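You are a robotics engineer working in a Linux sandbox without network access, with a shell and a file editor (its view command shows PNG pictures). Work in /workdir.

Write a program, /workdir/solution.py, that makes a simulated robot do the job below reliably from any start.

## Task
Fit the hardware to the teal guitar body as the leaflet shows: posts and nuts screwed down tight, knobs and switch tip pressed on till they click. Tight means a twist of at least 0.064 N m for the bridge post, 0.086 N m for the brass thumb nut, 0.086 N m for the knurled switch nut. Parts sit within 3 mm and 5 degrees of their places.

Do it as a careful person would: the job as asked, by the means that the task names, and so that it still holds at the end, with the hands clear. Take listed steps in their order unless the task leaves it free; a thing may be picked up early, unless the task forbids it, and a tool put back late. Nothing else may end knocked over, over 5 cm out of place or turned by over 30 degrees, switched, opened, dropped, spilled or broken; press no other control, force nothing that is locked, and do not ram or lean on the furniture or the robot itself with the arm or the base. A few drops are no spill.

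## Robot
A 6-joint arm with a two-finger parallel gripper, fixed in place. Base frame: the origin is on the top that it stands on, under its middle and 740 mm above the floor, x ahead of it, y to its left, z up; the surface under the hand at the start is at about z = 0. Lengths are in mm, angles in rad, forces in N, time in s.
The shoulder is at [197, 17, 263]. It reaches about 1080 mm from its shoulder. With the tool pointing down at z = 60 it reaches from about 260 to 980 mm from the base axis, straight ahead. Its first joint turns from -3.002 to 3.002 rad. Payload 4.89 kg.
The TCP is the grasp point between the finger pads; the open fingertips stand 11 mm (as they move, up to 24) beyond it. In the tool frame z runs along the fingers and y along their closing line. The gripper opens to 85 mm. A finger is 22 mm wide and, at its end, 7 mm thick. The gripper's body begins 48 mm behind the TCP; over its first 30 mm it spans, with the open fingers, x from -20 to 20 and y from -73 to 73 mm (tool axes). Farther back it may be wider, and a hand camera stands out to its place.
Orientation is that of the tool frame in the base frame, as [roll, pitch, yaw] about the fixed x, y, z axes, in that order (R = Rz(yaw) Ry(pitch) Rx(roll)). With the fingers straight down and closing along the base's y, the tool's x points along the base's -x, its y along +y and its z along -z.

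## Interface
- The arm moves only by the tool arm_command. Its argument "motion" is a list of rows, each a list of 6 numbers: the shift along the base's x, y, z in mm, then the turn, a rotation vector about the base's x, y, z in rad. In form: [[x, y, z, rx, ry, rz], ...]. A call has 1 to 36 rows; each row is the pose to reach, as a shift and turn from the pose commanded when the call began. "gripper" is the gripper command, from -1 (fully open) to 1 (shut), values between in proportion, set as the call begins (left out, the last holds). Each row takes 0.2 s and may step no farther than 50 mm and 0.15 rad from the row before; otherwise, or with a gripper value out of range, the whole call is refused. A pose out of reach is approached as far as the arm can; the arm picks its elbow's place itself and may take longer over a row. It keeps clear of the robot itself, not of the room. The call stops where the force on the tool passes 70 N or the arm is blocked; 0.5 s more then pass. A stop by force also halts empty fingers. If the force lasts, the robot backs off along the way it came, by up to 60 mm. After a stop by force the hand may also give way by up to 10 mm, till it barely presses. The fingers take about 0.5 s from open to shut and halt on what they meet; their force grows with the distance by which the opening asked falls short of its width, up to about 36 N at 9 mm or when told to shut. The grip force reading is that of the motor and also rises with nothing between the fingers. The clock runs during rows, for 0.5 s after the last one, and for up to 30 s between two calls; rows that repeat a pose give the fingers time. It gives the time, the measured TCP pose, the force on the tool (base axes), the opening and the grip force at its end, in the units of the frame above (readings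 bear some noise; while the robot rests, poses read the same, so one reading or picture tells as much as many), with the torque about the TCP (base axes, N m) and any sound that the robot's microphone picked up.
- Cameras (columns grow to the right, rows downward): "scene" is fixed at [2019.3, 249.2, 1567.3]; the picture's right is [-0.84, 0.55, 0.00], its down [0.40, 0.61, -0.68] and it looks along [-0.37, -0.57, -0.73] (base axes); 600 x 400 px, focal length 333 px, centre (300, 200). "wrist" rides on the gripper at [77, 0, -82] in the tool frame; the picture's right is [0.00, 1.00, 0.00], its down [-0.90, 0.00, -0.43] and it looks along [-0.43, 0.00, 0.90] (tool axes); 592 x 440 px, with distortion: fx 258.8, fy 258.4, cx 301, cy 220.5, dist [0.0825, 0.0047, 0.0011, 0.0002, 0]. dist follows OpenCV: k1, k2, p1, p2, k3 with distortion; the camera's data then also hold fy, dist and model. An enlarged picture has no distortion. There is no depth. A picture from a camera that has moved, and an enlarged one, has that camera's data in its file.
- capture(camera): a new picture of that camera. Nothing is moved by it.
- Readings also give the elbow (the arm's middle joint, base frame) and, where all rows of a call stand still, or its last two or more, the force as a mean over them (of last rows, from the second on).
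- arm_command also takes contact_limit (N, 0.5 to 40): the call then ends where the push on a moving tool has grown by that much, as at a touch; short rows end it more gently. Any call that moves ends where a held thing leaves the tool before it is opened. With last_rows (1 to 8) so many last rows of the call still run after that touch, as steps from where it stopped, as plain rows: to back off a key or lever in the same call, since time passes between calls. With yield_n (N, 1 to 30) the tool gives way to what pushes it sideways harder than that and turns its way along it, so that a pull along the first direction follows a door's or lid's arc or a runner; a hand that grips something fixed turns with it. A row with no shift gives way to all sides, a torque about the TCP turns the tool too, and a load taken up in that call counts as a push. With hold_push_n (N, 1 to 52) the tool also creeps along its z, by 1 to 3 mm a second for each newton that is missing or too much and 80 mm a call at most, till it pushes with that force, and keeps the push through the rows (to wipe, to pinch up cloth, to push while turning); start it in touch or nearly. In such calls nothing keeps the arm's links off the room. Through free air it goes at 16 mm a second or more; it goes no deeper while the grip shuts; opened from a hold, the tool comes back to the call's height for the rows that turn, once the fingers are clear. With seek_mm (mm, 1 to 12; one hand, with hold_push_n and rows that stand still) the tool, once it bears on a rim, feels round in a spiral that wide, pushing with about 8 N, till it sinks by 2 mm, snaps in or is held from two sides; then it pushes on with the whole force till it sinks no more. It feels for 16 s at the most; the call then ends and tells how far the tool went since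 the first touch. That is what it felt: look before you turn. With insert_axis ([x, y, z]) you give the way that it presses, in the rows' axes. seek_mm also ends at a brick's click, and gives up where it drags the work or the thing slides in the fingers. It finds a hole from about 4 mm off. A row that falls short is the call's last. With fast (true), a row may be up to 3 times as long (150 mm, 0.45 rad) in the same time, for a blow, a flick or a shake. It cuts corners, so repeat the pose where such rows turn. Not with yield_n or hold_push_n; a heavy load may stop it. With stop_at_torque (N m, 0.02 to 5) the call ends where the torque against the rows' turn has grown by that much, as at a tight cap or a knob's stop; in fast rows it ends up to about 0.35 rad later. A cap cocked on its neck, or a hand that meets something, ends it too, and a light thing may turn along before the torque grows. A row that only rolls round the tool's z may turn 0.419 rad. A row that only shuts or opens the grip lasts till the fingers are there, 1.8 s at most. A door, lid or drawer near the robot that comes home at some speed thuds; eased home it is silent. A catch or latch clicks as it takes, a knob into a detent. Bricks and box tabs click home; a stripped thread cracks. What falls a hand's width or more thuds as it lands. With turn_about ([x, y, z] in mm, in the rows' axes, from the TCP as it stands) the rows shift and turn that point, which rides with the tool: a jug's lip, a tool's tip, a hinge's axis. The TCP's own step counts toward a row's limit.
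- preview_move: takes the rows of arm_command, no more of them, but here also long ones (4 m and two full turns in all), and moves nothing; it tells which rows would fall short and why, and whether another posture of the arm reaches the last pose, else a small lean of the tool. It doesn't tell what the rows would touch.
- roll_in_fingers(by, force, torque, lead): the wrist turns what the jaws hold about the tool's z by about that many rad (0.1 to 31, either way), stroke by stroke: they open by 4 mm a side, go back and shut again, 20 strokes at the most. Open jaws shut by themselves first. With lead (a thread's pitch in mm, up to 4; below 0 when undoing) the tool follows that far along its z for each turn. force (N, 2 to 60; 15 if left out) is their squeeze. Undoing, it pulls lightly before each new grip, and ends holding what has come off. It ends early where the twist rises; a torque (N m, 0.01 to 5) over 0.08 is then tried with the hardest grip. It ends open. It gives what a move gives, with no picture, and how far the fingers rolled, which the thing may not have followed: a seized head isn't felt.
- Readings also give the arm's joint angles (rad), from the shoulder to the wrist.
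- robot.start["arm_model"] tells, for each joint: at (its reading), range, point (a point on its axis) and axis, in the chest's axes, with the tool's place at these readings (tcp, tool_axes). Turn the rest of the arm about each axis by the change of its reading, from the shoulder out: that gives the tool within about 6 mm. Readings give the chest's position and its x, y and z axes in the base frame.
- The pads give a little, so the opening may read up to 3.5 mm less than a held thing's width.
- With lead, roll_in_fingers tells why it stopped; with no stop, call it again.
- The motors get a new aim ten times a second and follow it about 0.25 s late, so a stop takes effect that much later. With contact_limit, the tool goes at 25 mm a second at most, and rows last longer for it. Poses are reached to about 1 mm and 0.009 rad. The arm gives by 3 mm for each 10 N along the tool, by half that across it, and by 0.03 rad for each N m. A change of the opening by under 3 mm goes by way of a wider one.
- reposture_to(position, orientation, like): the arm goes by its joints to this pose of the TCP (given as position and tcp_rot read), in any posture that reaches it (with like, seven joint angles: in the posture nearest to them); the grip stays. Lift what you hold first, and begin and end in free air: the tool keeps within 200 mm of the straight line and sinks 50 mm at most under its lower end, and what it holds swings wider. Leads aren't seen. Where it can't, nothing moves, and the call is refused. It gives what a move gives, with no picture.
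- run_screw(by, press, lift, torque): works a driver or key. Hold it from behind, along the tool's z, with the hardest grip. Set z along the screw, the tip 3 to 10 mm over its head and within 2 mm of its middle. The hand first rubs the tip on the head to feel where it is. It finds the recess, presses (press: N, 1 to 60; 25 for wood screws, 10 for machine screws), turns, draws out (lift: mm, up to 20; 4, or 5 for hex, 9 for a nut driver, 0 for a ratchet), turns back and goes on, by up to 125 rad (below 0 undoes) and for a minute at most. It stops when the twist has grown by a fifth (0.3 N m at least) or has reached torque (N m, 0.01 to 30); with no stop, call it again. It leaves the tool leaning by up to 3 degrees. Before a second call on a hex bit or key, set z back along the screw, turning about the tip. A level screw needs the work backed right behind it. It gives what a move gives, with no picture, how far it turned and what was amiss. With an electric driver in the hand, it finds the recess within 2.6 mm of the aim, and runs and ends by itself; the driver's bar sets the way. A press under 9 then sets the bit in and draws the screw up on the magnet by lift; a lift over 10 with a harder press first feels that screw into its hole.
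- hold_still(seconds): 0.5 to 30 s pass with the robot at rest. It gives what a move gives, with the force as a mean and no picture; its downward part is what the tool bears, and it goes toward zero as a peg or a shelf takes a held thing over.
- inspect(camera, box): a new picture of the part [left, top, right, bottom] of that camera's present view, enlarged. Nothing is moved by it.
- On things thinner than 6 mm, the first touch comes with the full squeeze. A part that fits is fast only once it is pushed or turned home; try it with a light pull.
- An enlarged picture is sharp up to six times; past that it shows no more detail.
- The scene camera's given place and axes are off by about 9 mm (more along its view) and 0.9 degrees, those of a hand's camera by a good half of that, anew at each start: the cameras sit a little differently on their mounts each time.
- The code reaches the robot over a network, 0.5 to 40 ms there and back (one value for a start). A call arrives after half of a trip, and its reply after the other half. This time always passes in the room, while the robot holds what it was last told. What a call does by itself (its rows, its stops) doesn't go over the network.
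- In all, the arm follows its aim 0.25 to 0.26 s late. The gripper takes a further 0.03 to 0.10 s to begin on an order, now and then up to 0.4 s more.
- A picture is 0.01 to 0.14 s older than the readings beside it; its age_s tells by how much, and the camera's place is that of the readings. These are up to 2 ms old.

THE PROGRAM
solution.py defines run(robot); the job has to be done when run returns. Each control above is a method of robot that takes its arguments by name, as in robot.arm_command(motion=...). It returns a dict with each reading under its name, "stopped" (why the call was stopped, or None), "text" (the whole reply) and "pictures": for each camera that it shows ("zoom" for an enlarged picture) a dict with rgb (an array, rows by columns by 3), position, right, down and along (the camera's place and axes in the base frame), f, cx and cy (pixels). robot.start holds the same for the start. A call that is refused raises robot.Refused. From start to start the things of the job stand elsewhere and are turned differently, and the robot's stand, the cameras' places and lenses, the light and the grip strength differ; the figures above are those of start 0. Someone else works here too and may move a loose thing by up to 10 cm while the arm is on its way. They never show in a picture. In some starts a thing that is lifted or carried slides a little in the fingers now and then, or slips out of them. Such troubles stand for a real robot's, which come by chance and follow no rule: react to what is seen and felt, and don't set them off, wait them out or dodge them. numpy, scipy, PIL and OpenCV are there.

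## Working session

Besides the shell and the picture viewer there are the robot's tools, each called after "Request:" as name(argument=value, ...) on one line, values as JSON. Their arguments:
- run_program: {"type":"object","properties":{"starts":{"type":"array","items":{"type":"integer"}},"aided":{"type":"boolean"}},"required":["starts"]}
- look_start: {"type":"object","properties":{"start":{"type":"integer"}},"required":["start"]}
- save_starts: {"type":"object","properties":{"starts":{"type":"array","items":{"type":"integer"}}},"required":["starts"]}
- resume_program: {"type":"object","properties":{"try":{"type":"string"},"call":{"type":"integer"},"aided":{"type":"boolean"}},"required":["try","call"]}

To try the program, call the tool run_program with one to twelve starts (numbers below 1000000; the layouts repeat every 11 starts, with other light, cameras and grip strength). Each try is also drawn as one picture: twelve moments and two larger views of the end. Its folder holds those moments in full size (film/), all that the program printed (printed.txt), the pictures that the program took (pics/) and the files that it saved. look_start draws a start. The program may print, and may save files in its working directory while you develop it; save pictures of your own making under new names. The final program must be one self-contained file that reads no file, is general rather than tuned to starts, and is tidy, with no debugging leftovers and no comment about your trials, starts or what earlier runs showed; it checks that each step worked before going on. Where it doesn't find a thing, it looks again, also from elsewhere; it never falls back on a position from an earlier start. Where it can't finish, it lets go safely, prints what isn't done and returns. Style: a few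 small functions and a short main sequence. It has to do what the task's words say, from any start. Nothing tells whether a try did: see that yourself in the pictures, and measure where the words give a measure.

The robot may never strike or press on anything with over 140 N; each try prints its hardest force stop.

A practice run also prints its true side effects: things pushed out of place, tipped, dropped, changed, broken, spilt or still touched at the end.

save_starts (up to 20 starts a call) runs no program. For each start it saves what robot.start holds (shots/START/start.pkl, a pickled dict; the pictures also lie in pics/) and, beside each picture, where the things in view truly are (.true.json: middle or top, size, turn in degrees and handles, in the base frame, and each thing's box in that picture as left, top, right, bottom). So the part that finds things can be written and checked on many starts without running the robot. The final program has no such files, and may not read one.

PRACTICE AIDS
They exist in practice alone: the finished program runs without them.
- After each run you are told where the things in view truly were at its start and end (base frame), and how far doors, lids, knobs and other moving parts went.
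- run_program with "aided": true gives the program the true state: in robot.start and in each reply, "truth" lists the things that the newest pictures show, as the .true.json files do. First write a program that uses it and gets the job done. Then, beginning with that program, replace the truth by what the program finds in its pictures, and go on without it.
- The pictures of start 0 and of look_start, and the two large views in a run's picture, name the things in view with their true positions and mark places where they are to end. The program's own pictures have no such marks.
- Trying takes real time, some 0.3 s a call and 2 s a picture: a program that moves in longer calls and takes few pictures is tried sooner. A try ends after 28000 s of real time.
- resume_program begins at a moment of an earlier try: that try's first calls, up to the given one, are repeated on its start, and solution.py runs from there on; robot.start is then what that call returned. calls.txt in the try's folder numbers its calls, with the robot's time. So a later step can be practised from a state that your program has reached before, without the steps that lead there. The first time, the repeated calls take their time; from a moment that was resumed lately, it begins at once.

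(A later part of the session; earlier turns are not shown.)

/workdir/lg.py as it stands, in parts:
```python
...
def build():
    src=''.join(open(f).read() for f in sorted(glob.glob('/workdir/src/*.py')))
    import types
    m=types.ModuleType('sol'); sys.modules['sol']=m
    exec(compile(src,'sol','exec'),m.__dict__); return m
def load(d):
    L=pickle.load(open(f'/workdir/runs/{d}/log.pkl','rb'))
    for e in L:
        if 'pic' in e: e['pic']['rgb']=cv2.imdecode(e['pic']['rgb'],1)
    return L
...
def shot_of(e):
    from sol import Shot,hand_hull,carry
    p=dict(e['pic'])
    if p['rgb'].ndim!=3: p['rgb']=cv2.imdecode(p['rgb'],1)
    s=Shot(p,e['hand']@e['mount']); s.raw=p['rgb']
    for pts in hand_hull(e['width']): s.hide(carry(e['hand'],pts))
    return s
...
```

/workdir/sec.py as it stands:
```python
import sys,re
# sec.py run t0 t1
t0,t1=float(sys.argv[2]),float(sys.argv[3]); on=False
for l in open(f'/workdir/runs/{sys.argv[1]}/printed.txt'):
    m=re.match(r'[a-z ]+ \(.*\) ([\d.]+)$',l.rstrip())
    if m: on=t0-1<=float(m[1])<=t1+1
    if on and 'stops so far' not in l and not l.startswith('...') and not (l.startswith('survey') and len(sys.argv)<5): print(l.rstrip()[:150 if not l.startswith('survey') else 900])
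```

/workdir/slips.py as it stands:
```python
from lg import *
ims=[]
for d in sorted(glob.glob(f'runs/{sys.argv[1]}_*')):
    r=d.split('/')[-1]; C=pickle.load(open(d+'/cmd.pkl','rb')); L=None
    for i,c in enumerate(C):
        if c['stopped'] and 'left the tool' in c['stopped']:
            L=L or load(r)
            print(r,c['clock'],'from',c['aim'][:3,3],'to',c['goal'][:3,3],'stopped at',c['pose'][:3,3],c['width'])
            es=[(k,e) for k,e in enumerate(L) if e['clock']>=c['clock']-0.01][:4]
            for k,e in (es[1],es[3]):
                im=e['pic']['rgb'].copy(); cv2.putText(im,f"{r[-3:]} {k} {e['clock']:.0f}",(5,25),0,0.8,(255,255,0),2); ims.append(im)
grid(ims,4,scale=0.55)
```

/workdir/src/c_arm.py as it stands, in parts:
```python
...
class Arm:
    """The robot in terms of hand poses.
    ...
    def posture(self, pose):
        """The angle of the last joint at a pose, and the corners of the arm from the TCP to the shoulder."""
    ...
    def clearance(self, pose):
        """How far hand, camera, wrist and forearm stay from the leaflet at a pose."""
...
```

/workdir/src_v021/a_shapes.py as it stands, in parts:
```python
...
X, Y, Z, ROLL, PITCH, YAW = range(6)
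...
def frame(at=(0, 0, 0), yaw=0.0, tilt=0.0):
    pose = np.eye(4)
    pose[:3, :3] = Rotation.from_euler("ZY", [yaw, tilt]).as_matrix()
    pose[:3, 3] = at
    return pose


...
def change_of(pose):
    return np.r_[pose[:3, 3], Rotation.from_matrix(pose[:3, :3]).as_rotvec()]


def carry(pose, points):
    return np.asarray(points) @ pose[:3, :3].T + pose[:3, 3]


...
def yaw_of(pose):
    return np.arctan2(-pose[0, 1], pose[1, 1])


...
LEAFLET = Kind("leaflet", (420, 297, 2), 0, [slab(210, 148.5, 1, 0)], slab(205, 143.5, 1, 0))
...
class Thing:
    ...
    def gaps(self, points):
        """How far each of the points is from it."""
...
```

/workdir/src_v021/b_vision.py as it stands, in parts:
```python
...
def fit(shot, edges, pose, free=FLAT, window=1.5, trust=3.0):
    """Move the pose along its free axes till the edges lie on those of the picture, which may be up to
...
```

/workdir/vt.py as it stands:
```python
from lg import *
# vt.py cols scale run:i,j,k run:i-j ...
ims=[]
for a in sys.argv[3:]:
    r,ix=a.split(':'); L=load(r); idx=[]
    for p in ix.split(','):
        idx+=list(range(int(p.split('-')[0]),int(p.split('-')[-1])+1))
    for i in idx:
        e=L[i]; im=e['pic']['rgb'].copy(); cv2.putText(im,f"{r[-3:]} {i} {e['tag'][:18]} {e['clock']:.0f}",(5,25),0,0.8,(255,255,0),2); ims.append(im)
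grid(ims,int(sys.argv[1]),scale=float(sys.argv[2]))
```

Request:
run_program(starts=[120])

```text
start 120: the program ran to its end; ended at 10 s after 25 calls; force stops 0; side effects: none; picture: runs/022_start120/film.png
truly, at the start (base frame, mm): black pickup middle [446.0, -185.0, 11.0], turned 82.0 degrees; wide pickup ring middle [301.0, -181.0, 4.0], turned 96.0 degrees; slim white pickup middle [454.0, -67.0, 11.0], turned 104.0 degrees; silver pickup middle [447.0, 8.0, 11.0], turned 76.0 degrees; wide pickup ring middle [309.0, 9.0, 4.0], turned 90.0 degrees; saddle bridge middle [408.0, -665.0, 6.0], turned 89.0 degrees; tailpiece middle [390.0, -740.0, 6.0], turned 88.0 degrees; teal guitar body middle [312.0, -429.0, 35.0], turned 90.0 degrees
truly, at the end (base frame, mm): black pickup middle [446.0, -185.0, 11.0], turned 82.0 degrees; wide pickup ring middle [301.0, -181.0, 4.0], turned 96.0 degrees; slim white pickup middle [454.0, -67.0, 11.0], turned 104.0 degrees; silver pickup middle [447.0, 8.0, 11.0], turned 76.0 degrees; wide pickup ring middle [309.0, 9.0, 4.0], turned 90.0 degrees; saddle bridge middle [408.0, -665.0, 6.0], turned 89.0 degrees; tailpiece middle [390.0, -740.0, 6.0], turned 88.0 degrees; switch disc middle [198.0, -89.0, 21.0], turned 112.0 degrees; teal guitar body middle [312.0, -429.0, 35.0], turned 90.0 degrees; switch parts holder middle [182.0, -50.0, 12.0], turned 112.0 degrees; leaflet middle [-6.0, -438.0, 133.0], turned 80.0 degrees
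................................................................................................................................................................................................................................................................................................................................................................................................................................................................................................................................................................................................................................................................................................................................................................................................................................................................................................................................................................................................................................................................................................................................................................................................................................................................................................................................................................................................................................................................................................................................................................................................................................................................................................................................................................................................................................................................................................................................................................................................................................................................................................................................................................................................................................................................................................................................................................................................................................................................................................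...................................................................................................
```

```bash
cd /workdir && grep -v '^\.\.\.' runs/022_start120/printed.txt
```

```text
ring (309, -23.6) 0.0 q6 -0.66 would fall short: row 16, 17, 18 (row 16: joint 6 at its end (1 is at the shoulder); short by 9.0 mm and 2.531 rad; another posture of the arm reaches the last pose) | first bad: polar [ -0.09 250.   150.     0.09  -0.  ] q6 -0.66 of 18
ring (309, -23.6) 1.57 q6 -2.23 would fall short: row 16, 17, 18, 19, 20, 21, 22, 23, 24, 25, 26, 27 (row 16: joint 6 at its end (1 is at the shoulder); short by 6.0 mm and 2.356 rad; another posture of the arm reaches the last pose) | first bad: polar [ -0.36 300.8  150.     0.4   -0.  ] q6 -0.86 of 27
ring (309, -23.6) 3.14 q6 2.48 would fall short: row 13, 14, 15, 16 (row 13: the arm would meet the robot's body; short by 11.0 mm and 0.0 rad; another posture of the arm reaches the last pose) | first bad: polar [ -0.09 250.   115.    -3.05  -0.  ] q6 2.48 of 16
ring (309, -23.6) -1.57 q6 0.91 would fall short: row 17, 18, 19, 20 (row 17: the arm would meet the robot's body; short by 15.0 mm and 0.0 rad; another posture of the arm reaches the last pose) | first bad: polar [ -0.09 250.   115.    -1.48   0.  ] q6 0.91 of 20
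ring (292, -75) 0.0 q6 -0.89 would fall short: row 16, 17, 18 (row 16: joint 6 at its end (1 is at the shoulder); short by 7.0 mm and 2.304 rad; another posture of the arm reaches the last pose) | first bad: polar [ -0.31 243.67 150.     0.31  -0.  ] q6 -0.89 of 18
ring (292, -75) -1.57 q6 0.68 would fall short: row 17, 18, 19, 20 (row 17: the arm would meet the robot's body; short by 21.0 mm and 0.0 rad; another posture of the arm reaches the last pose) | first bad: polar [ -0.31 243.67 115.    -1.26   0.  ] q6 0.68 of 20
ring (292, -75) 1.57 q6 -2.46 would fall short: row 16, 17, 18, 19, 20, 21, 22, 23, 24, 25, 26, 27 (row 16: joint 6 at its end (1 is at the shoulder); short by 5.0 mm and 2.182 rad; another posture of the arm reaches the last pose) | first bad: polar [ -0.51 296.52 150.     0.54  -0.  ] q6 -1.01 of 27
ring (292, -75) 3.14 q6 2.25 would fall short: row 11, 12, 13, 14 (row 11: the arm would meet the robot's body; short by 20.0 mm and 0.0 rad; another posture of the arm reaches the last pose) | first bad: polar [ -0.31 243.67 115.    -2.83  -0.  ] q6 2.25 of 14
tip 90 0.6 q6 -1.54 would fall short: row 16, 20, 21, 22, 23, 24, 25, 26, 27 (row 16: the arm would meet the robot's body; short by 11.0 mm and 3.735 rad; no clear posture reaches the last pose from here) | first bad: polar [ -0.29 201.5  150.     0.33   0.41] q6 -0.66 of 27
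tip 120 0.6 q6 -2.45 would fall short: row 16, 20, 21, 22, 23, 24, 25, 26, 27, 28, 29 (row 16: the arm would meet the robot's body; short by 10.0 mm and 3.438 rad; no clear posture reaches the last pose from here) | first bad: polar [ -0.36 218.03 150.     0.43   0.37] q6 -0.74 of 29
tip 150 0.6 q6 -2.40 would fall short: row 16, 17, 18, 19, 20, 21, 22, 23, 24, 25, 26, 27, 28, 29 (row 16: the arm would meet the robot's body; short by 8.0 mm and 3.019 rad; no clear posture reaches the last pose from here) | first bad: polar [ -0.43 235.89 150.     0.46   0.33] q6 -0.77 of 29
tip 180 0.6 q6 -1.37 would fall short: row 16, 17, 18, 19, 20, 21, 22, 23, 24, 25, 26, 27, 28, 29, 30, 31 (row 16: joint 6 at its end (1 is at the shoulder); short by 5.0 mm and 2.199 rad; no clear posture reaches the last pose from here) | first bad: polar [ -0.48 248.38 150.     0.54   0.31] q6 -0.84 of 31
tip 210 0.6 q6 -0.69 would fall short: row 12, 13, 14, 15, 16, 17, 18, 19, 20, 21, 22, 23, 24 (row 12: the arm would meet the robot's body; short by 8.0 mm and 2.269 rad; no clear posture reaches the last pose from here) | first bad: polar [ -0.5  249.2  150.     0.82   0.31] q6 -1.08 of 24
tip 240 0.6 q6 -0.62 would fall short: row 8, 9, 10, 11, 12, 13, 14, 15, 16, 17, 18 (row 8: the arm would meet the robot's body; short by 4.0 mm and 0.017 rad; no clear posture reaches the last pose from here) | first bad: polar [ -0.52 253.3  150.    -2.1    0.3 ] q6 1.17 of 18
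tip 270 0.6 q6 -0.19 would fall short: row 12, 13, 14, 15, 16, 17, 18, 19, 20, 21 (row 12: the arm would meet the robot's body; short by 22.0 mm and 0.105 rad; no clear posture reaches the last pose from here) | first bad: polar [ -0.39 204.63 150.    -1.7    0.4 ] q6 0.54 of 21
tip 90 0.75 q6 -1.22 would fall short: row 16, 21, 22, 23, 24, 25, 26, 27 (row 16: the arm would meet the robot's body; short by 11.0 mm and 3.683 rad; no clear posture reaches the last pose from here) | first bad: polar [ -0.28 201.51 150.     0.32   0.51] q6 -0.58 of 27
tip 120 0.75 q6 -1.91 would fall short: row 17, 21, 22, 23, 24, 25, 26, 27 (row 17: the arm would meet the robot's body; short by 9.0 mm and 3.386 rad; no clear posture reaches the last pose from here) | first bad: polar [ -0.32 208.04 150.     0.55   0.48] q6 -0.75 of 27
tip 150 0.75 q6 -2.23 would fall short: row 16, 17, 18, 19, 20, 21, 22, 23, 24, 25, 26, 27, 28, 29 (row 16: the arm would meet the robot's body; short by 8.0 mm and 3.124 rad; no clear posture reaches the last pose from here) | first bad: polar [ -0.42 235.08 150.     0.45   0.41] q6 -0.70 of 29
tip 180 0.75 q6 -1.44 would fall short: row 16, 17, 18, 19, 20, 21, 22, 23, 24, 25, 26, 27, 28, 29, 30, 31 (row 16: joint 6 at its end (1 is at the shoulder); short by 5.0 mm and 2.217 rad; no clear posture reaches the last pose from here) | first bad: polar [ -0.48 247.53 150.     0.54   0.38] q6 -0.78 of 31
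tip 210 0.75 q6 -0.84 would fall short: row 12, 13, 14, 15, 16, 17, 18, 19, 20, 21, 22, 23, 24, 25 (row 12: the arm would meet the robot's body; short by 8.0 mm and 2.513 rad; no clear posture reaches the last pose from here) | first bad: polar [ -0.51 251.24 150.     0.77   0.38] q6 -0.98 of 25
tip 240 0.75 q6 -0.29 would fall short: row 8, 9, 10, 11, 12, 13, 14, 15, 16, 17 (row 8: the arm would meet the robot's body; short by 24.0 mm and 0.087 rad; no clear posture reaches the last pose from here) | first bad: polar [ -0.49 239.04 150.    -2.08   0.41] q6 0.93 of 17
tip 270 0.75 q6 -0.13 would fall short: row 12, 13, 14, 15, 16, 17, 18, 19, 20, 21 (row 12: the arm would meet the robot's body; short by 24.0 mm and 0.122 rad; no clear posture reaches the last pose from here) | first bad: polar [ -0.4  204.79 150.    -1.69   0.5 ] q6 0.45 of 21
```

```bash
cd /workdir && python slips.py 021 | cut -c1-220 | head -60; grep -h -c "SLID best" runs/021_*/printed.txt | tr '\n' ' '; grep -h "SLID best" runs/021_*/printed.txt | head -40
```

```text
021_start110 276.6 from [ 146.73 -725.69   41.26] to [ 146.73 -725.69   71.26] stopped at [ 146.6 -725.9   71.1] 0.1
021_start110 869.1 from [ 465.9 -814.7   70.1] to [ 387.6  -655.39  150.  ] stopped at [ 451.5 -781.5  151.3] 0.2
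021_start115 1588.4 from [308.1  -23.74  25.17] to [308.1  -23.74  55.17] stopped at [308.2 -23.9  56.9] 0.1
021_start115 1650.0 from [ 332.4 -320.   117.9] to [ 308.84 -319.92   88.36] stopped at [ 308.9 -318.9   88.1] 0.0
021_start115 1830.1 from [ 260.4 -791.4   57.6] to [ 396.43 -461.69  123.76] stopped at [ 383.4 -541.   150. ] 0.0
021_start116 142.2 from [ 242.4 -711.    41.1] to [ 242.4 -711.    71.1] stopped at [ 241.9 -711.4   71. ] 0.2
021_start116 1098.8 from [ 387.24 -684.63   26.3 ] to [ 387.24 -684.63   56.3 ] stopped at [ 387.2 -684.9   56.5] 0.0
021_start117 1129.1 from [ 432.16 -172.34   34.4 ] to [ 432.16 -172.34   64.4 ] stopped at [ 432.2 -172.5   64.3] 0.0
0 0 2 2 2 3 3 1 0 2 2   SLID best [-0.94 -0.    4.16  0.    0.18  0.  ] 0.8
  SLID best [-0.81  0.    1.13  0.   -0.02 -0.  ] 0.96
  SLID best [-1.34  0.   -7.94 -0.    0.03 -0.  ] 0.58
  SLID best [ 0.74 -0.   -2.    0.   -0.02 -0.  ] 0.86
  SLID best [-0.53 -0.   -1.35  0.    0.02  0.  ] 0.93
  SLID best [ 1.15  0.   -1.89 -0.    0.02  0.  ] 0.77
  SLID best [ 0.14  0.   -1.35 -0.   -0.11 -0.  ] 0.74
  SLID best [ 0.09  0.   -3.6  -0.   -0.01 -0.  ] 0.95
  SLID best [-0.21 -0.    4.29 -0.   -0.02  0.  ] 0.99
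  SLID best [-0.29 -0.    2.48 -0.   -0.01 -0.  ] 0.91
  SLID best [-2.22  0.   -0.6   0.   -0.04 -0.  ] 0.7
  SLID best [-0.48 -0.    1.31  0.   -0.03 -0.  ] 0.96
  SLID best [-0.04  0.   -1.46  0.    0.    0.  ] 0.9
  SLID best [-0.01  0.   -0.28  0.   -0.05 -0.  ] 0.78
  SLID best [-0.37  0.    1.28 -0.   -0.02 -0.  ] 0.96
  SLID best [-4.34  0.   -0.05 -0.    0.01 -0.  ] 0.76
  SLID best [-0.48  0.    1.28 -0.   -0.03  0.  ] 0.97
```

```bash
cd /workdir && python - <<'F'
import json
d=json.load(open('shots/0/pics/000_scene.true.json'))
print(type(d), list(d)[:5] if isinstance(d,dict) else '')
for t in (d['things'] if 'things' in d else d.values()): print(str(t)[:230])
F
python - <<'F'
from lg import *
L=load('021_start110')
for e in L[12:18]:
    print(e['tag']); 
    for t in (e['truth'] or [])[:40]: print('  ',str(t)[:200])
    break
F
```

```text
<class 'dict'> ['time_s', 'things']
{'name': 'black pickup', 'centre': [426.0, -169.0, 11.0], 'size': [38.0, 70.0, 22.0], 'yaw': 95.0, 'tilt': 0, 'foot_top_z': [0.0, 22.0], 'box': [479, 226, 492, 237]}
{'name': 'wide pickup ring', 'centre': [313.0, -147.0, 4.0], 'size': [46.0, 88.0, 7.0], 'yaw': 88.0, 'tilt': 0, 'foot_top_z': [0.0, 7.0], 'box': [492, 221, 508, 233]}
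{'name': 'slim white pickup', 'centre': [452.0, -58.0, 11.0], 'size': [18.0, 70.0, 22.0], 'yaw': 97.0, 'tilt': 0, 'foot_top_z': [0.0, 22.0], 'box': [495, 242, 504, 251]}
{'name': 'slim pickup ring', 'centre': [341.0, -82.0, 4.0], 'size': [26.0, 88.0, 7.0], 'yaw': 97.0, 'tilt': 0, 'foot_top_z': [0.0, 7.0]}
{'name': 'silver pickup', 'centre': [425.0, 6.0, 11.0], 'size': [38.0, 70.0, 22.0], 'yaw': 87.0, 'tilt': 0, 'foot_top_z': [0.0, 22.0], 'box': [505, 246, 520, 258]}
{'name': 'wide pickup ring', 'centre': [296.0, -17.0, 4.0], 'size': [46.0, 88.0, 7.0], 'yaw': 82.0, 'tilt': 0, 'foot_top_z': [0.0, 7.0], 'box': [513, 235, 530, 246]}
{'name': 'saddle bridge', 'centre': [423.0, -689.0, 6.0], 'size': [13.0, 88.0, 12.0], 'yaw': 98.0, 'tilt': 0, 'foot_top_z': [0.0, 13.0]}
{'name': 'tailpiece', 'centre': [397.0, -754.0, 6.0], 'size': [19.0, 101.0, 12.0], 'yaw': 71.0, 'tilt': 0, 'foot_top_z': [0.0, 12.0], 'box': [409, 172, 423, 177]}
{'name': 'jack cup', 'centre': [465.0, -813.0, 13.0], 'size': [29.0, 29.0, 25.0], 'yaw': 116.0, 'tilt': 0, 'foot_top_z': [0.0, 25.0]}
{'name': 'switch disc', 'centre': [190.0, -116.0, 21.0], 'size': [33.0, 33.0, 2.0], 'yaw': 86.0, 'tilt': 0, 'foot_top_z': [20.0, 22.0]}
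{'name': 'bridge post', 'centre': [154.0, -767.0, 19.0], 'size': [18.0, 18.0, 30.0], 'yaw': 99.0, 'tilt': 0, 'foot_top_z': [4.0, 34.0]}
{'name': 'bridge post', 'centre': [147.0, -726.0, 19.0], 'size': [18.0, 18.0, 30.0], 'yaw': 99.0, 'tilt': 0, 'foot_top_z': [4.0, 34.0]}
{'name': 'brass thumb nut', 'centre': [160.0, -809.0, 21.0], 'size': [16.0, 15.0, 10.0], 'yaw': 99.0, 'tilt': 0, 'foot_top_z': [16.0, 26.0]}
{'name': 'control knob', 'centre': [304.0, -681.0, 8.0], 'size': [24.0, 24.0, 16.0], 'yaw': 89.0, 'tilt': 0, 'foot_top_z': [0.0, 16.0]}
{'name': 'control knob', 'centre': [233.0, -769.0, 8.0], 'size': [24.0, 24.0, 16.0], 'yaw': 112.0, 'tilt': 0, 'foot_top_z': [0.0, 16.0]}
{'name': 'control knob', 'centre': [231.0, -822.0, 8.0], 'size': [24.0, 24.0, 16.0], 'yaw': 54.0, 'tilt': 0, 'foot_top_z': [0.0, 16.0]}
look<scan
   {'name': 'black pickup', 'centre': [426.0, -169.0, 11.0], 'size': [38.0, 70.0, 22.0], 'yaw': 95.0, 'tilt': 0, 'foot_top_z': [0.0, 22.0]}
   {'name': 'wide pickup ring', 'centre': [313.0, -147.0, 4.0], 'size': [46.0, 88.0, 7.0], 'yaw': 88.0, 'tilt': 0, 'foot_top_z': [0.0, 7.0]}
   {'name': 'slim white pickup', 'centre': [452.0, -58.0, 11.0], 'size': [18.0, 70.0, 22.0], 'yaw': 97.0, 'tilt': 0, 'foot_top_z': [0.0, 22.0]}
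   {'name': 'silver pickup', 'centre': [425.0, 6.0, 11.0], 'size': [38.0, 70.0, 22.0], 'yaw': 87.0, 'tilt': 0, 'foot_top_z': [0.0, 22.0]}
   {'name': 'saddle bridge', 'centre': [423.0, -689.0, 6.0], 'size': [13.0, 88.0, 12.0], 'yaw': 98.0, 'tilt': 0, 'foot_top_z': [0.0, 13.0]}
   {'name': 'tailpiece', 'centre': [397.0, -754.0, 6.0], 'size': [19.0, 101.0, 12.0], 'yaw': 71.0, 'tilt': 0, 'foot_top_z': [0.0, 12.0]}
   {'name': 'jack cup', 'centre': [465.0, -813.0, 13.0], 'size': [29.0, 29.0, 25.0], 'yaw': 116.0, 'tilt': 0, 'foot_top_z': [0.0, 25.0]}
   {'name': 'control knob', 'centre': [304.0, -681.0, 8.0], 'size': [24.0, 24.0, 16.0], 'yaw': 89.0, 'tilt': 0, 'foot_top_z': [0.0, 16.0]}
   {'name': 'control knob', 'centre': [233.0, -769.0, 8.0], 'size': [24.0, 24.0, 16.0], 'yaw': 112.0, 'tilt': 0, 'foot_top_z': [0.0, 16.0]}
   {'name': 'control knob', 'centre': [231.0, -822.0, 8.0], 'size': [24.0, 24.0, 16.0], 'yaw': 54.0, 'tilt': 0, 'foot_top_z': [0.0, 16.0]}
   {'name': 'control knob', 'centre': [429.0, -865.0, 8.0], 'size': [24.0, 24.0, 16.0], 'yaw': 76.0, 'tilt': 0, 'foot_top_z': [0.0, 16.0]}
   {'name': 'post holder', 'centre': [157.0, -788.0, 11.0], 'size': [176.0, 48.0, 21.0], 'yaw': 99.0, 'tilt': 0, 'foot_top_z': [0.0, 21.0]}
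   {'name': 'teal guitar body', 'centre': [312.0, -429.0, 35.0], 'size': [410.0, 309.0, 69.0], 'yaw': 90.0, 'tilt': 0, 'foot_top_z': [0.0, 69.0]}
```

```bash
cd /workdir && python - <<'F'
import re,glob
for kind in ('switch nut','brass thumb nut','bridge post'):
  print(kind)
  for d in sorted(glob.glob('runs/021_*')):
    part=None; out=[]
    for l in open(d+'/printed.txt'):
        m=re.match(r'([a-z ]+) \(.*\) ([\d.]+)$',l.rstrip())
        if m:
            if out: print('  ',d[-3:],' '.join(out)[:200])
            part=m[1]; out=[]
        if part==kind:
            m=re.match(r'\s+sunk \[(.*?)\]',l)
            if m: out.append('sunk '+m[1].split()[2])
            m=re.match(r'\s+width',l)
            if m: out.append('w')
            m=re.match(r'\s+rolled (\S+) \[(.*?)\] (.*)',l)
            if m: out.append(f"| {m[1]} z{m[2].split()[2]} {'' if m[3]=='None' else 'tw' if 'twist' in m[3] else m[3][:25]}")
F
```

```text
switch nut
   110 w sunk 50.98 w | 19.722 z46.89  | 17.68 z43.99 tw
   111 w sunk 50.54 w | 19.722 z46.89  | 9.425 z44.29 the force on the tool pas | 1.047 z43.99 the force on the tool pas | 1.92 z46.69 the force on the tool pas | 0.0 z45.39 the force on the tool pas | 0.0 z
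   112 w sunk 50.36 w | 20.001 z46.31  | 17.872 z42.31 tw
   113 w sunk 50.65 w | 19.897 z46.37  | 11.711 z43.87 the force on the tool pas | 5.341 z43.87 tw
   114 w sunk 50.35 w | 20.001 z45.47  | 15.708 z43.67 the force on the tool pas | 1.518 z43.87 tw
   115 w sunk 50.55 w | 20.001 z47.08  | 17.541 z43.08 tw
   116 w sunk 49.8 w | 20.001 z46.05  | 18.5 z44.05 tw
   117 w sunk 50.41 w | 19.722 z46.33  | 18.012 z43.73 tw
   118 w sunk 50.58 w | 19.722 z47.22  | 18.5 z44.32 tw
   119 w sunk 50.27 w | 19.722 z47.61  | 17.994 z44.01 tw
brass thumb nut
   110 w sunk 64.05 | 19.722 z61.58  | 18.378 z57.98 tw
   110 w sunk 64.44 | 19.548 z60.38  | 18.378 z57.08 tw
   111 w sunk 64.04 w | 19.722 z60.48  | 18.012 z56.68 tw
   112 w sunk 63.67 | 19.722 z59.91  | 18.012 z56.71 tw
   112 w sunk 63.67 | 19.722 z60.01  | 17.82 z55.81 tw
   113 w sunk 64.34 | 19.722 z61.57  | 18.361 z58.47 tw
   113 w sunk 64.43 | 19.722 z60.87  | 18.204 z56.87 tw
   114 w sunk 63.83 w | 19.722 z59.47  | 18.483 z56.37 tw
   114 w sunk 64.74
   115 w sunk 64.24 w | 19.722 z60.47  | 17.994 z56.77 tw
   115 w sunk 64.44
   116 w sunk 63.91 | 19.722 z60.55  | 18.361 z58.85 tw
   116 w sunk 64.3 | 19.722 z59.45  | 18.378 z56.05 tw
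   117 w sunk 64.39 | 19.722 z61.63  | 18.361 z58.93 tw
   117 w sunk 63.99 | 19.722 z60.33  | 18.361 z56.83 tw
   118 w sunk 64.27 | 19.722 z60.21  | 18.361 z56.11 tw
   118 w sunk 64.07 | 19.548 z60.51  | 18.361 z57.01 tw
   119 w sunk 64.17 | 19.722 z60.41  | 18.012 z57.51 tw
   119 w sunk 64.07 | 19.722 z59.61  | 17.837 z57.21 tw
   120 w sunk 63.97 | 19.722 z59.7  | 18.012 z56.2 tw
   120 w sunk 63.56 | 19.722 z60.9  | 17.994 z57.8 tw
bridge post
   110 w sunk 37.15 | 19.722 z33.13  | 5.445 z31.73 tw
   110 w
   110 w sunk 37.15 | 19.548 z33.53  | 5.445 z31.83 tw
   111 w sunk 37.44 w | 20.001 z32.62  | 4.992 z31.32 tw
   111 w sunk 37.64 w | 19.548 z34.02  | 5.445 z32.22 tw
   112 w sunk 37.17 w | 20.001 z32.65  | 4.992 z32.45 tw
   112 w sunk 37.18 | 19.548 z33.55  | 5.445 z32.45 tw
   113 w sunk 37.23 | 19.722 z33.51  | 5.55 z31.71 tw
   113 w sunk 37.23 | 19.548 z32.41  | 5.637 z30.51 tw
   115 w sunk 37.34 w | 19.722 z32.22  | 5.55 z30.92 tw
   115 w sunk 37.44 w | 19.548 z32.32  | 5.55 z30.62 tw
   116 w
   116 w sunk 37.01 | 19.722 z32.49  | 5.445 z31.79 tw
   116 w sunk 36.91 | 19.548 z30.89  | 5.637 z30.39 tw
   117 w sunk 37.39 | 19.722 z33.57  | 5.55 z32.37 tw
   117 w sunk 37.59 | 19.548 z33.27  | 5.62 z32.27 tw
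   118 w sunk 37.47 | 19.722 z33.15  | 5.445 z31.05 tw
   118 w sunk 37.38 | 19.548 z31.75  | 5.62 z30.05 tw
   119 w sunk 37.28 | 19.722 z33.85  | 5.55 z33.15 tw
   119 w sunk 37.37 | 19.548 z32.65  | 5.445 z31.25 tw
   120 w sunk 43.87 | 19.722 z32.05  | 5.55 z30.95 tw
   120 w sunk 37.07 | 19.548 z33.35  | 5.445 z31.85 tw
```

```bash
cd /workdir && cat > cl2.py <<'F'
from lg import *
S=build()
from sol import *
import re
for s in range(110,121):
    t=open(f'runs/021_start{s}/printed.txt').read()
    L=load(f'021_start{s}')
    P=[L[i]['point'] for i in range(8,12)]
    ex=(P[1]-P[0])/200; ey=(P[2]-P[0])/140; pose=np.eye(4); pose[:3,:3]=np.c_[ex,ey,np.cross(ex,ey)]; pose[:3,3]=np.mean(P,axis=0)
    tr=[x for e in L for x in (e['truth'] or []) if x['name']=='leaflet']
    arm=Arm.__new__(Arm); arm.axis=np.array([60.2,-0.1]); arm.leaflet=Thing(LEAFLET,pose)
    C=pickle.load(open(f'runs/021_start{s}/cmd.pkl','rb'))
    print(s,pose[:3,3],round(np.degrees(yaw_of(pose))),tr[-1] if tr else '')
    rows=[]
    for c in C:
        k=arm.clearance(c['pose'])
        if k<8:
            co=arm.posture(c['pose'])[1]; g=[arm.leaflet.gaps(np.linspace(a,b,12)).min() for a,b in zip(co[:-1],co[1:])]
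            rows.append((round(k),c['clock'],np.round(g),c['force'],(c['stopped'] or '')[:20]))
    last=-99
    for r in sorted(rows,key=lambda r:r[0])[:3]: print('    ',*r)
F
python cl2.py
```

```text
110 [  44.54 -490.56  132.34] 74 {'name': 'leaflet', 'centre': [19.0, -475.0, 133.0], 'size': [420.0, 193.0, 265.0], 'yaw': 74.0, 'tilt': 0, 'foot_top_z': [0.0, 265.0]}
111 [  42.69 -482.5   132.34] 98 
     1 736.2 [144. 150.  66.  51. 183. 255.] [0.21 0.17 0.31] 
     2 663.1 [145. 150.  68.  52. 181. 255.] [ 0.11 -0.02 -0.06] 
     2 664.7 [145. 151.  68.  52. 181. 255.] [ 0.1   0.19 -0.02] 
112 [  24.04 -424.73  132.34] 76 
113 [   3.96 -503.42  132.34] 66 {'name': 'leaflet', 'centre': [-14.0, -483.0, 133.0], 'size': [420.0, 193.0, 265.0], 'yaw': 65.0, 'tilt': 0, 'foot_top_z': [0.0, 265.0]}
114 [391.05   7.75 132.34] -180 {'name': 'leaflet', 'centre': [392.0, -20.0, 133.0], 'size': [420.0, 193.0, 265.0], 'yaw': 180.0, 'tilt': 0, 'foot_top_z': [0.0, 265.0]}
     2 149.6 [ 46. 185.  73.  73. 329. 212.] [0.3 0.  0.4] stopped in row 7: th
     2 151.2 [ 46. 185.  73.  73. 329. 212.] [-0.05  0.04  0.38] 
     8 147.5 [ 47. 195.  83.  83. 339. 213.] [-0.07 -0.04 -0.04] 
115 [  43.   -537.98  132.34] 84 {'name': 'leaflet', 'centre': [19.0, -534.0, 133.0], 'size': [420.0, 193.0, 265.0], 'yaw': 84.0, 'tilt': 0, 'foot_top_z': [0.0, 265.0]}
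     3 474.7 [ 43. 185.  72.  72. 249. 261.] [0.12 0.31 0.06] 
     3 476.0 [ 43. 184.  71.  71. 248. 260.] [ 0.2   0.25 -0.24] 
     3 477.6 [ 43. 184.  71.  71. 248. 260.] [ 0.21 -0.09  0.03] 
116 [  30.33 -468.21  132.34] 72 
117 [  24.04 -496.93  132.34] 76 {'name': 'leaflet', 'centre': [-4.0, -498.0, 133.0], 'size': [420.0, 193.0, 265.0], 'yaw': 77.0, 'tilt': 0, 'foot_top_z': [0.0, 265.0]}
118 [398.34 -29.75 132.34] 162 
119 [  38.1  -498.32  132.34] 86 {'name': 'leaflet', 'centre': [13.0, -505.0, 133.0], 'size': [420.0, 193.0, 265.0], 'yaw': 85.0, 'tilt': 0, 'foot_top_z': [0.0, 265.0]}
120 [  23.16 -439.53  132.34] 80 {'name': 'leaflet', 'centre': [-6.0, -438.0, 133.0], 'size': [420.0, 193.0, 265.0], 'yaw': 80.0, 'tilt': 0, 'foot_top_z': [0.0, 265.0]}
```

```bash
cd /workdir && python sec.py 021_start114 100 330 | head -40; python sec.py 021_start111 640 760 | head -40; python - <<'F'
from lg import *
L=load('021_start114')
print([(i,e['tag'],e['clock']) for i,e in enumerate(L) if 140<e['clock']<160])
import pickle
for s,a,b in ((114,140,156),(111,655,670)):
  for c in pickle.load(open(f'runs/021_start{s}/cmd.pkl','rb')):
    if a<c['clock']<b: print(s,c['clock'],c['goal'][:3,3],c['pose'][:3,3],c['force'],c['opt'],c['stopped'])
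F
```

```text
bridge post (0, 37) 154.5
  missing ['bridge post', 'switch nut', 'control knob', 'post holder']
  grip 0 0.0 yaw -90 tilt -0.0 [ 0.    0.   37.22] clear 113
  measure 24 [1.53 0.12 0.  ] -0.0 0.16
TROUBLE it is not where it was expected
bridge post (0, -37) 226.4
  missing ['bridge post', 'switch nut', 'control knob', 'post holder']
  grip 9 7.2 yaw 90 tilt 0.6 [ 0.   6.8 39.2] clear 101
  measure 31 [ 1.36 -1.7   0.  ] -0.0 0.28
TROUBLE it is not where it was expected
bridge post (0, -37) 293.3
  missing ['bridge post', 'switch nut', 'control knob', 'post holder']
  grip 0 0.0 yaw -90 tilt -0.0 [ 0.    0.   37.22] clear 113
  measure 38 [2.07 0.3  0.  ] -0.0 0.18
TROUBLE it is not where it was expected
brass thumb nut (-46, -41) 652.4
  grip 0 3.2 yaw -45 tilt 0.2 [-0.68  0.68 27.97] clear 0
  measure 53 [ 0.05 -0.56  0.  ] -0.0 0.99
   >> 663.1 the forearm leant on something, up to 21 N
TROUBLE the fingers met something on their way down
   >> 664.7 the forearm leant on something, up to 21 N
   >> 668.0 the forearm leant on something, up to 20 N
brass thumb nut (-46, -41) 668.0
  missing []
  grip 0 3.2 yaw -45 tilt 0.2 [-0.68  0.68 27.97] clear 0
  measure 60 [ 0.29 -0.19  0.  ] -0.0 0.98
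   >> 736.2 the forearm leant on something, up to 20 N
TROUBLE the fingers met something on their way down
   >> 737.8 the forearm leant on something, up to 20 N
   >> 741.1 the forearm leant on something, up to 20 N
jack cup (-114, -52) 741.1
  missing []
  grip 0 0.0 yaw 180 tilt -0.0 [ 0.    0.   39.16] clear 166
  measure 67 [-0.1 -0.3  0. ] -0.0 0.87
  measure 68 [ 0.27 -0.14  0.  ] -0.0 0.96
  width 28.6 [ 0.1  -0.02  0.23] [-0.21  0.4   0.74]
  measure 69 [-0.27 -0.1   0.  ] -0.0 0.93
  in hand [ -0.21   0.32 -39.9 ] [-0.04 -0.01  0.    0.   -0.    0.  ] 0.93 28.6
  body 71 [-0.16  0.62] -0.18 0.87 [ 309.74 -479.45] 89.88
   above [ 0.27  0.08 43.85] 0.01 [ 0.23 -0.12 -0.14] [0.03, 0.02, 0.04] 28.6
   sunk [-0.33 -0.03 27.95] 0.01 [ 0.51  0.14 -0.23] [0.0, -0.01, 0.02] 28.6
  measure 73 [-0.03 -0.19  0.  ] -0.0 0.91
[(17, 'measure<take', 144.8), (18, 'run<run', 149.6), (19, 'run<run', 154.5), (20, 'look<scan', 157.6)]
114 141.2 [752.3 109.6 234.3] [752.3 109.7 234.2] [-0.12 -0.05 -0.04] {'gripper': 0.4117647058823529} None
114 144.8 [646.87  57.15  99.59] [646.6  54.3  98.8] [ 0.08  0.09 -0.38] {} None
114 146.2 [646.8   58.55  63.29] [646.9  59.6  61.7] [ 0.41  0.14 -0.52] {} None
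114 147.5 [646.8   58.55  61.59] [646.5  57.3  61.9] [-0.07 -0.04 -0.04] {} None
114 149.6 [646.8   58.55  39.59] [647.5  56.6  42.3] [0.3 0.  0.4] {'contact_limit': 8} stopped in row 7: the force on the tool changed by as much as was asked; the commanded pose now lies on the row's line, as far along as the tool got
114 151.2 [647.5  56.6  42.3] [647.5  56.6  42.3] [-0.05  0.04  0.38] {'gripper': 0.2447058823529411} None
114 154.5 [647.5  56.6 150. ] [646.8  55.8 149.9] [-0.25  0.18  0.47] {} None
111 658.4 [  98.26 -830.41  103.97] [  98.4 -830.4  104.4] [-0.11 -0.41 -0.44] {} None
111 660.0 [  98.31 -830.97   58.67] [  98.4 -830.9   58.5] [-0.4  -0.21 -0.08] {} None
111 661.4 [  98.31 -830.97   56.97] [  98.4 -831.    57. ] [0.26 0.01 0.32] {} None
111 663.1 [  98.31 -830.97   43.97] [  98.  -833.6   48.6] [ 0.11 -0.02 -0.06] {'contact_limit': 8} None
111 664.7 [  98.  -833.6   48.6] [  98.1 -833.3   48.3] [ 0.1   0.19 -0.02] {'gripper': 0.2705882352941177} None
111 668.0 [  98.  -833.6  150.3] [  97.5 -831.4  145.2] [-0.2   0.14  0.31] {} None
```

```bash
cd /workdir && python sec.py 021_start114 60 150 | head; python vt.py 3 0.9 021_start114:17-19
```

```text
(no output)
```

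View /workdir/v/a.png

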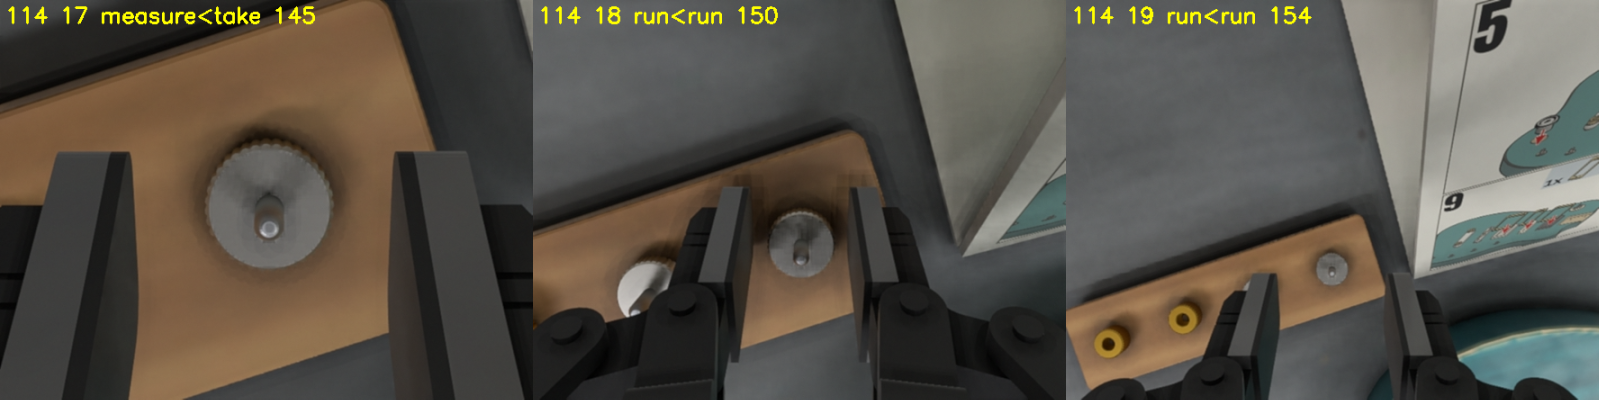

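```bash
cd /workdir && cat > ih.py <<'F'
from lg import *
S=build()
from sol import *
import re,collections
KINDS={k.name:k for k in vars(S).values() if isinstance(k,Kind)}
pairs=[]
for s in range(110,121):
    L=load(f'021_start{s}'); part=None; last=None
    for l in open(f'runs/021_start{s}/printed.txt'):
        m=re.match(r'([a-z ]+) \(.*\) ([\d.]+)$',l.rstrip())
        if m: part=KINDS[m[1]]; first=True
        m=re.match(r'\s+measure (\d+)',l)
        if m: last=int(m[1])
        m=re.match(r'\s+in hand \[(.*?)\] \[(.*?)\] (\S+)',l)
        if m and first:
            first=False
            at=np.array(m[1].split(),float); d=np.array(m[2].split(),float)
            a,b=L[last],L[last+1]
            assert b['tag'].startswith('in_hand'),b['tag']
            pose=frame(carry(a['hand'],at),yaw_of(a['hand'])); held=inv(a['hand'])@pose
            for e in (a,b): e['truth']=None
            pairs.append((s,last,part.name,a,b,held,norm(d[:2])>0.3 or float(m[3])<0.6))
pickle.dump(pairs,open('pairs.pkl','wb'))
R=collections.defaultdict(list)
for s,i,n,a,b,held,slid in pairs:
    k=KINDS[n]; out=[]
    for e in (a,b):
        sh=shot_of(e); p=e['hand']@held
        q,share=fit(sh,k.edges,p,(X,Y,Z) if k.round else (X,Y,Z,YAW),1.0,10.)
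        out.append(np.r_[change_of(inv(p)@q)[[0,2]],share])
    if not slid: R[n].append(np.r_[out[0][:2],out[1][:2],out[1][:2]-out[0][:2]])
for n,r in R.items():
    r=np.array(r); print(f'{n:20s}',len(r),'ref',r[:,:2].mean(0),r[:,:2].std(0),'now',r[:,2:4].mean(0),r[:,2:4].std(0),'diff',r[:,4:].mean(0),r[:,4:].std(0),abs(r[:,4]).max().round(2))
F
python ih.py
```

```text
bridge post          20 ref [-0.2   0.27] [0.17 0.3 ] now [-0.1   0.14] [0.15 0.24] diff [ 0.11 -0.13] [0.13 0.2 ] 0.34
tailpiece            9 ref [-0.01  0.03] [0.08 0.16] now [-0.06  0.06] [0.09 0.16] diff [-0.05  0.04] [0.01 0.03] 0.06
brass thumb nut      20 ref [-0.24  0.33] [0.17 0.25] now [-0.14  0.21] [0.18 0.25] diff [ 0.1  -0.13] [0.13 0.23] 0.39
saddle bridge        9 ref [-0.5   0.46] [0.5  0.55] now [-0.74  0.66] [0.5  0.68] diff [-0.24  0.19] [0.42 0.43] 1.09
switch disc          8 ref [-0.26  1.05] [0.26 0.39] now [-0.22  0.98] [0.23 0.36] diff [ 0.04 -0.07] [0.04 0.12] 0.13
switch nut           10 ref [-0.03  0.37] [0.02 0.18] now [-0.02  0.46] [0.02 0.21] diff [0.01 0.1 ] [0.01 0.14] 0.02
silver pickup        11 ref [-0.19  0.28] [0.21 0.31] now [-0.13  0.16] [0.2  0.28] diff [ 0.05 -0.12] [0.03 0.07] 0.09
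slim white pickup    11 ref [-0.18  0.28] [0.18 0.3 ] now [-0.22  0.33] [0.22 0.36] diff [-0.04  0.05] [0.08 0.1 ] 0.23
black pickup         10 ref [-0.18  0.23] [0.21 0.27] now [-0.22  0.24] [0.19 0.25] diff [-0.03  0.01] [0.05 0.05] 0.12
wide pickup ring     20 ref [-0.15  0.25] [0.16 0.25] now [-0.17  0.34] [0.19 0.26] diff [-0.03  0.09] [0.05 0.04] 0.15
slim pickup ring     10 ref [-0.12  0.18] [0.16 0.25] now [-0.15  0.25] [0.19 0.28] diff [-0.04  0.07] [0.03 0.04] 0.12
switch tip           6 ref [0.01 1.96] [0.05 2.47] now [0.06 0.92] [0.05 2.06] diff [ 0.05 -1.04] [0.07 1.32] 0.11
control knob         37 ref [-0.3   0.48] [0.23 0.42] now [-0.26  0.43] [0.17 0.28] diff [ 0.04 -0.04] [0.15 0.26] 0.7
jack cup             10 ref [ 0.11 -0.17] [0.14 0.23] now [ 0.1  -0.15] [0.13 0.24] diff [-0.02  0.02] [0.03 0.05] 0.06
```

```bash
cd /workdir && cat mkset.py; echo ----; cat ms.py
```

```text
from lg import *
import re
out=[]
for d in sorted(glob.glob(f'runs/{sys.argv[1]}_*')):
    r=d.split('/')[-1]; L=pickle.load(open(d+'/log.pkl','rb')); part=None; n=0
    for l in open(d+'/printed.txt'):
        m=re.match(r'([a-z ]+) \((.*)\) ([\d.]+)$',l.rstrip())
        if m: part=m[1]; at=m[2]; n=0; cost=0; continue
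        m=re.match(r'  grip \d+ ([\d.]+) yaw',l)
        if m: cost=float(m[1])
        m=re.match(r'  measure (\d+) \[(.*)\] (\S+) (\S+)',l)
        if m and cost<39:
            e=dict(L[int(m[1])]); e.update(run=r,idx=int(m[1]),kind=part,n=n,d=np.array(m[2].split(),float),dyaw=float(m[3]),share=float(m[4]),at=at); n+=1; out.append(e)
pickle.dump(out,open(f'set{sys.argv[1]}.pkl','wb'))
from collections import defaultdict
S=defaultdict(list)
for e in out: S[e['kind'],e['n'] if 'take' in e['tag'] else 9].append(e['share'])
for k in dict.fromkeys(k for k,_ in S):
    print(f'{k:18}',' | '.join(f"{n}: "+' '.join(f'{x*100:.0f}' for x in sorted(S[k,n])[:3])+f' m{np.median(S[k,n])*100:.0f}' for n in (0,1,2,3,4,5,9) if (k,n) in S))
----
from lg import *
S=build(); from sol import *
D=pickle.load(open('set021.pkl','rb'))
K={k.name:k for k in (POST,THUMB_NUT,SWITCH_NUT,KNOB,JACK_CUP,DISC,TIP)}
ims=[]
for e in D:
    if e['kind'] not in K or e['share']>0.6 or e['share']<0.29: continue
    k=K[e['kind']]; s=shot_of(e); g=frame(e['point']-(0,0,k.face)); reach=(e['span']-5-1.35*k.size[0])/2.5
    rough,sc=search(s,k,g,reach,[0],0.3)[0]; p0,s0=fit(s,k.edges,rough,k.free)
    p1,s1=max((fit(s,k.edges,rough@frame((x,y,0)),k.free,0.8) for x,y in product((-1,0,1),repeat=2)),key=lambda f:f[1])
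    print(e['run'][-3:],e['idx'],k.name,e['n'],round(sc,2),(inv(g)@rough)[:2,3],(inv(g)@p0)[:2,3],round(s0,2),(inv(g)@p1)[:2,3],round(s1,2))
    if s0<0.56: ims.append(overlay(s,k.edges,p1,f"{e['run'][-3:]} {e['idx']} {s1:.2f}")[70:370,120:470])
grid(ims,4,scale=0.95)
```

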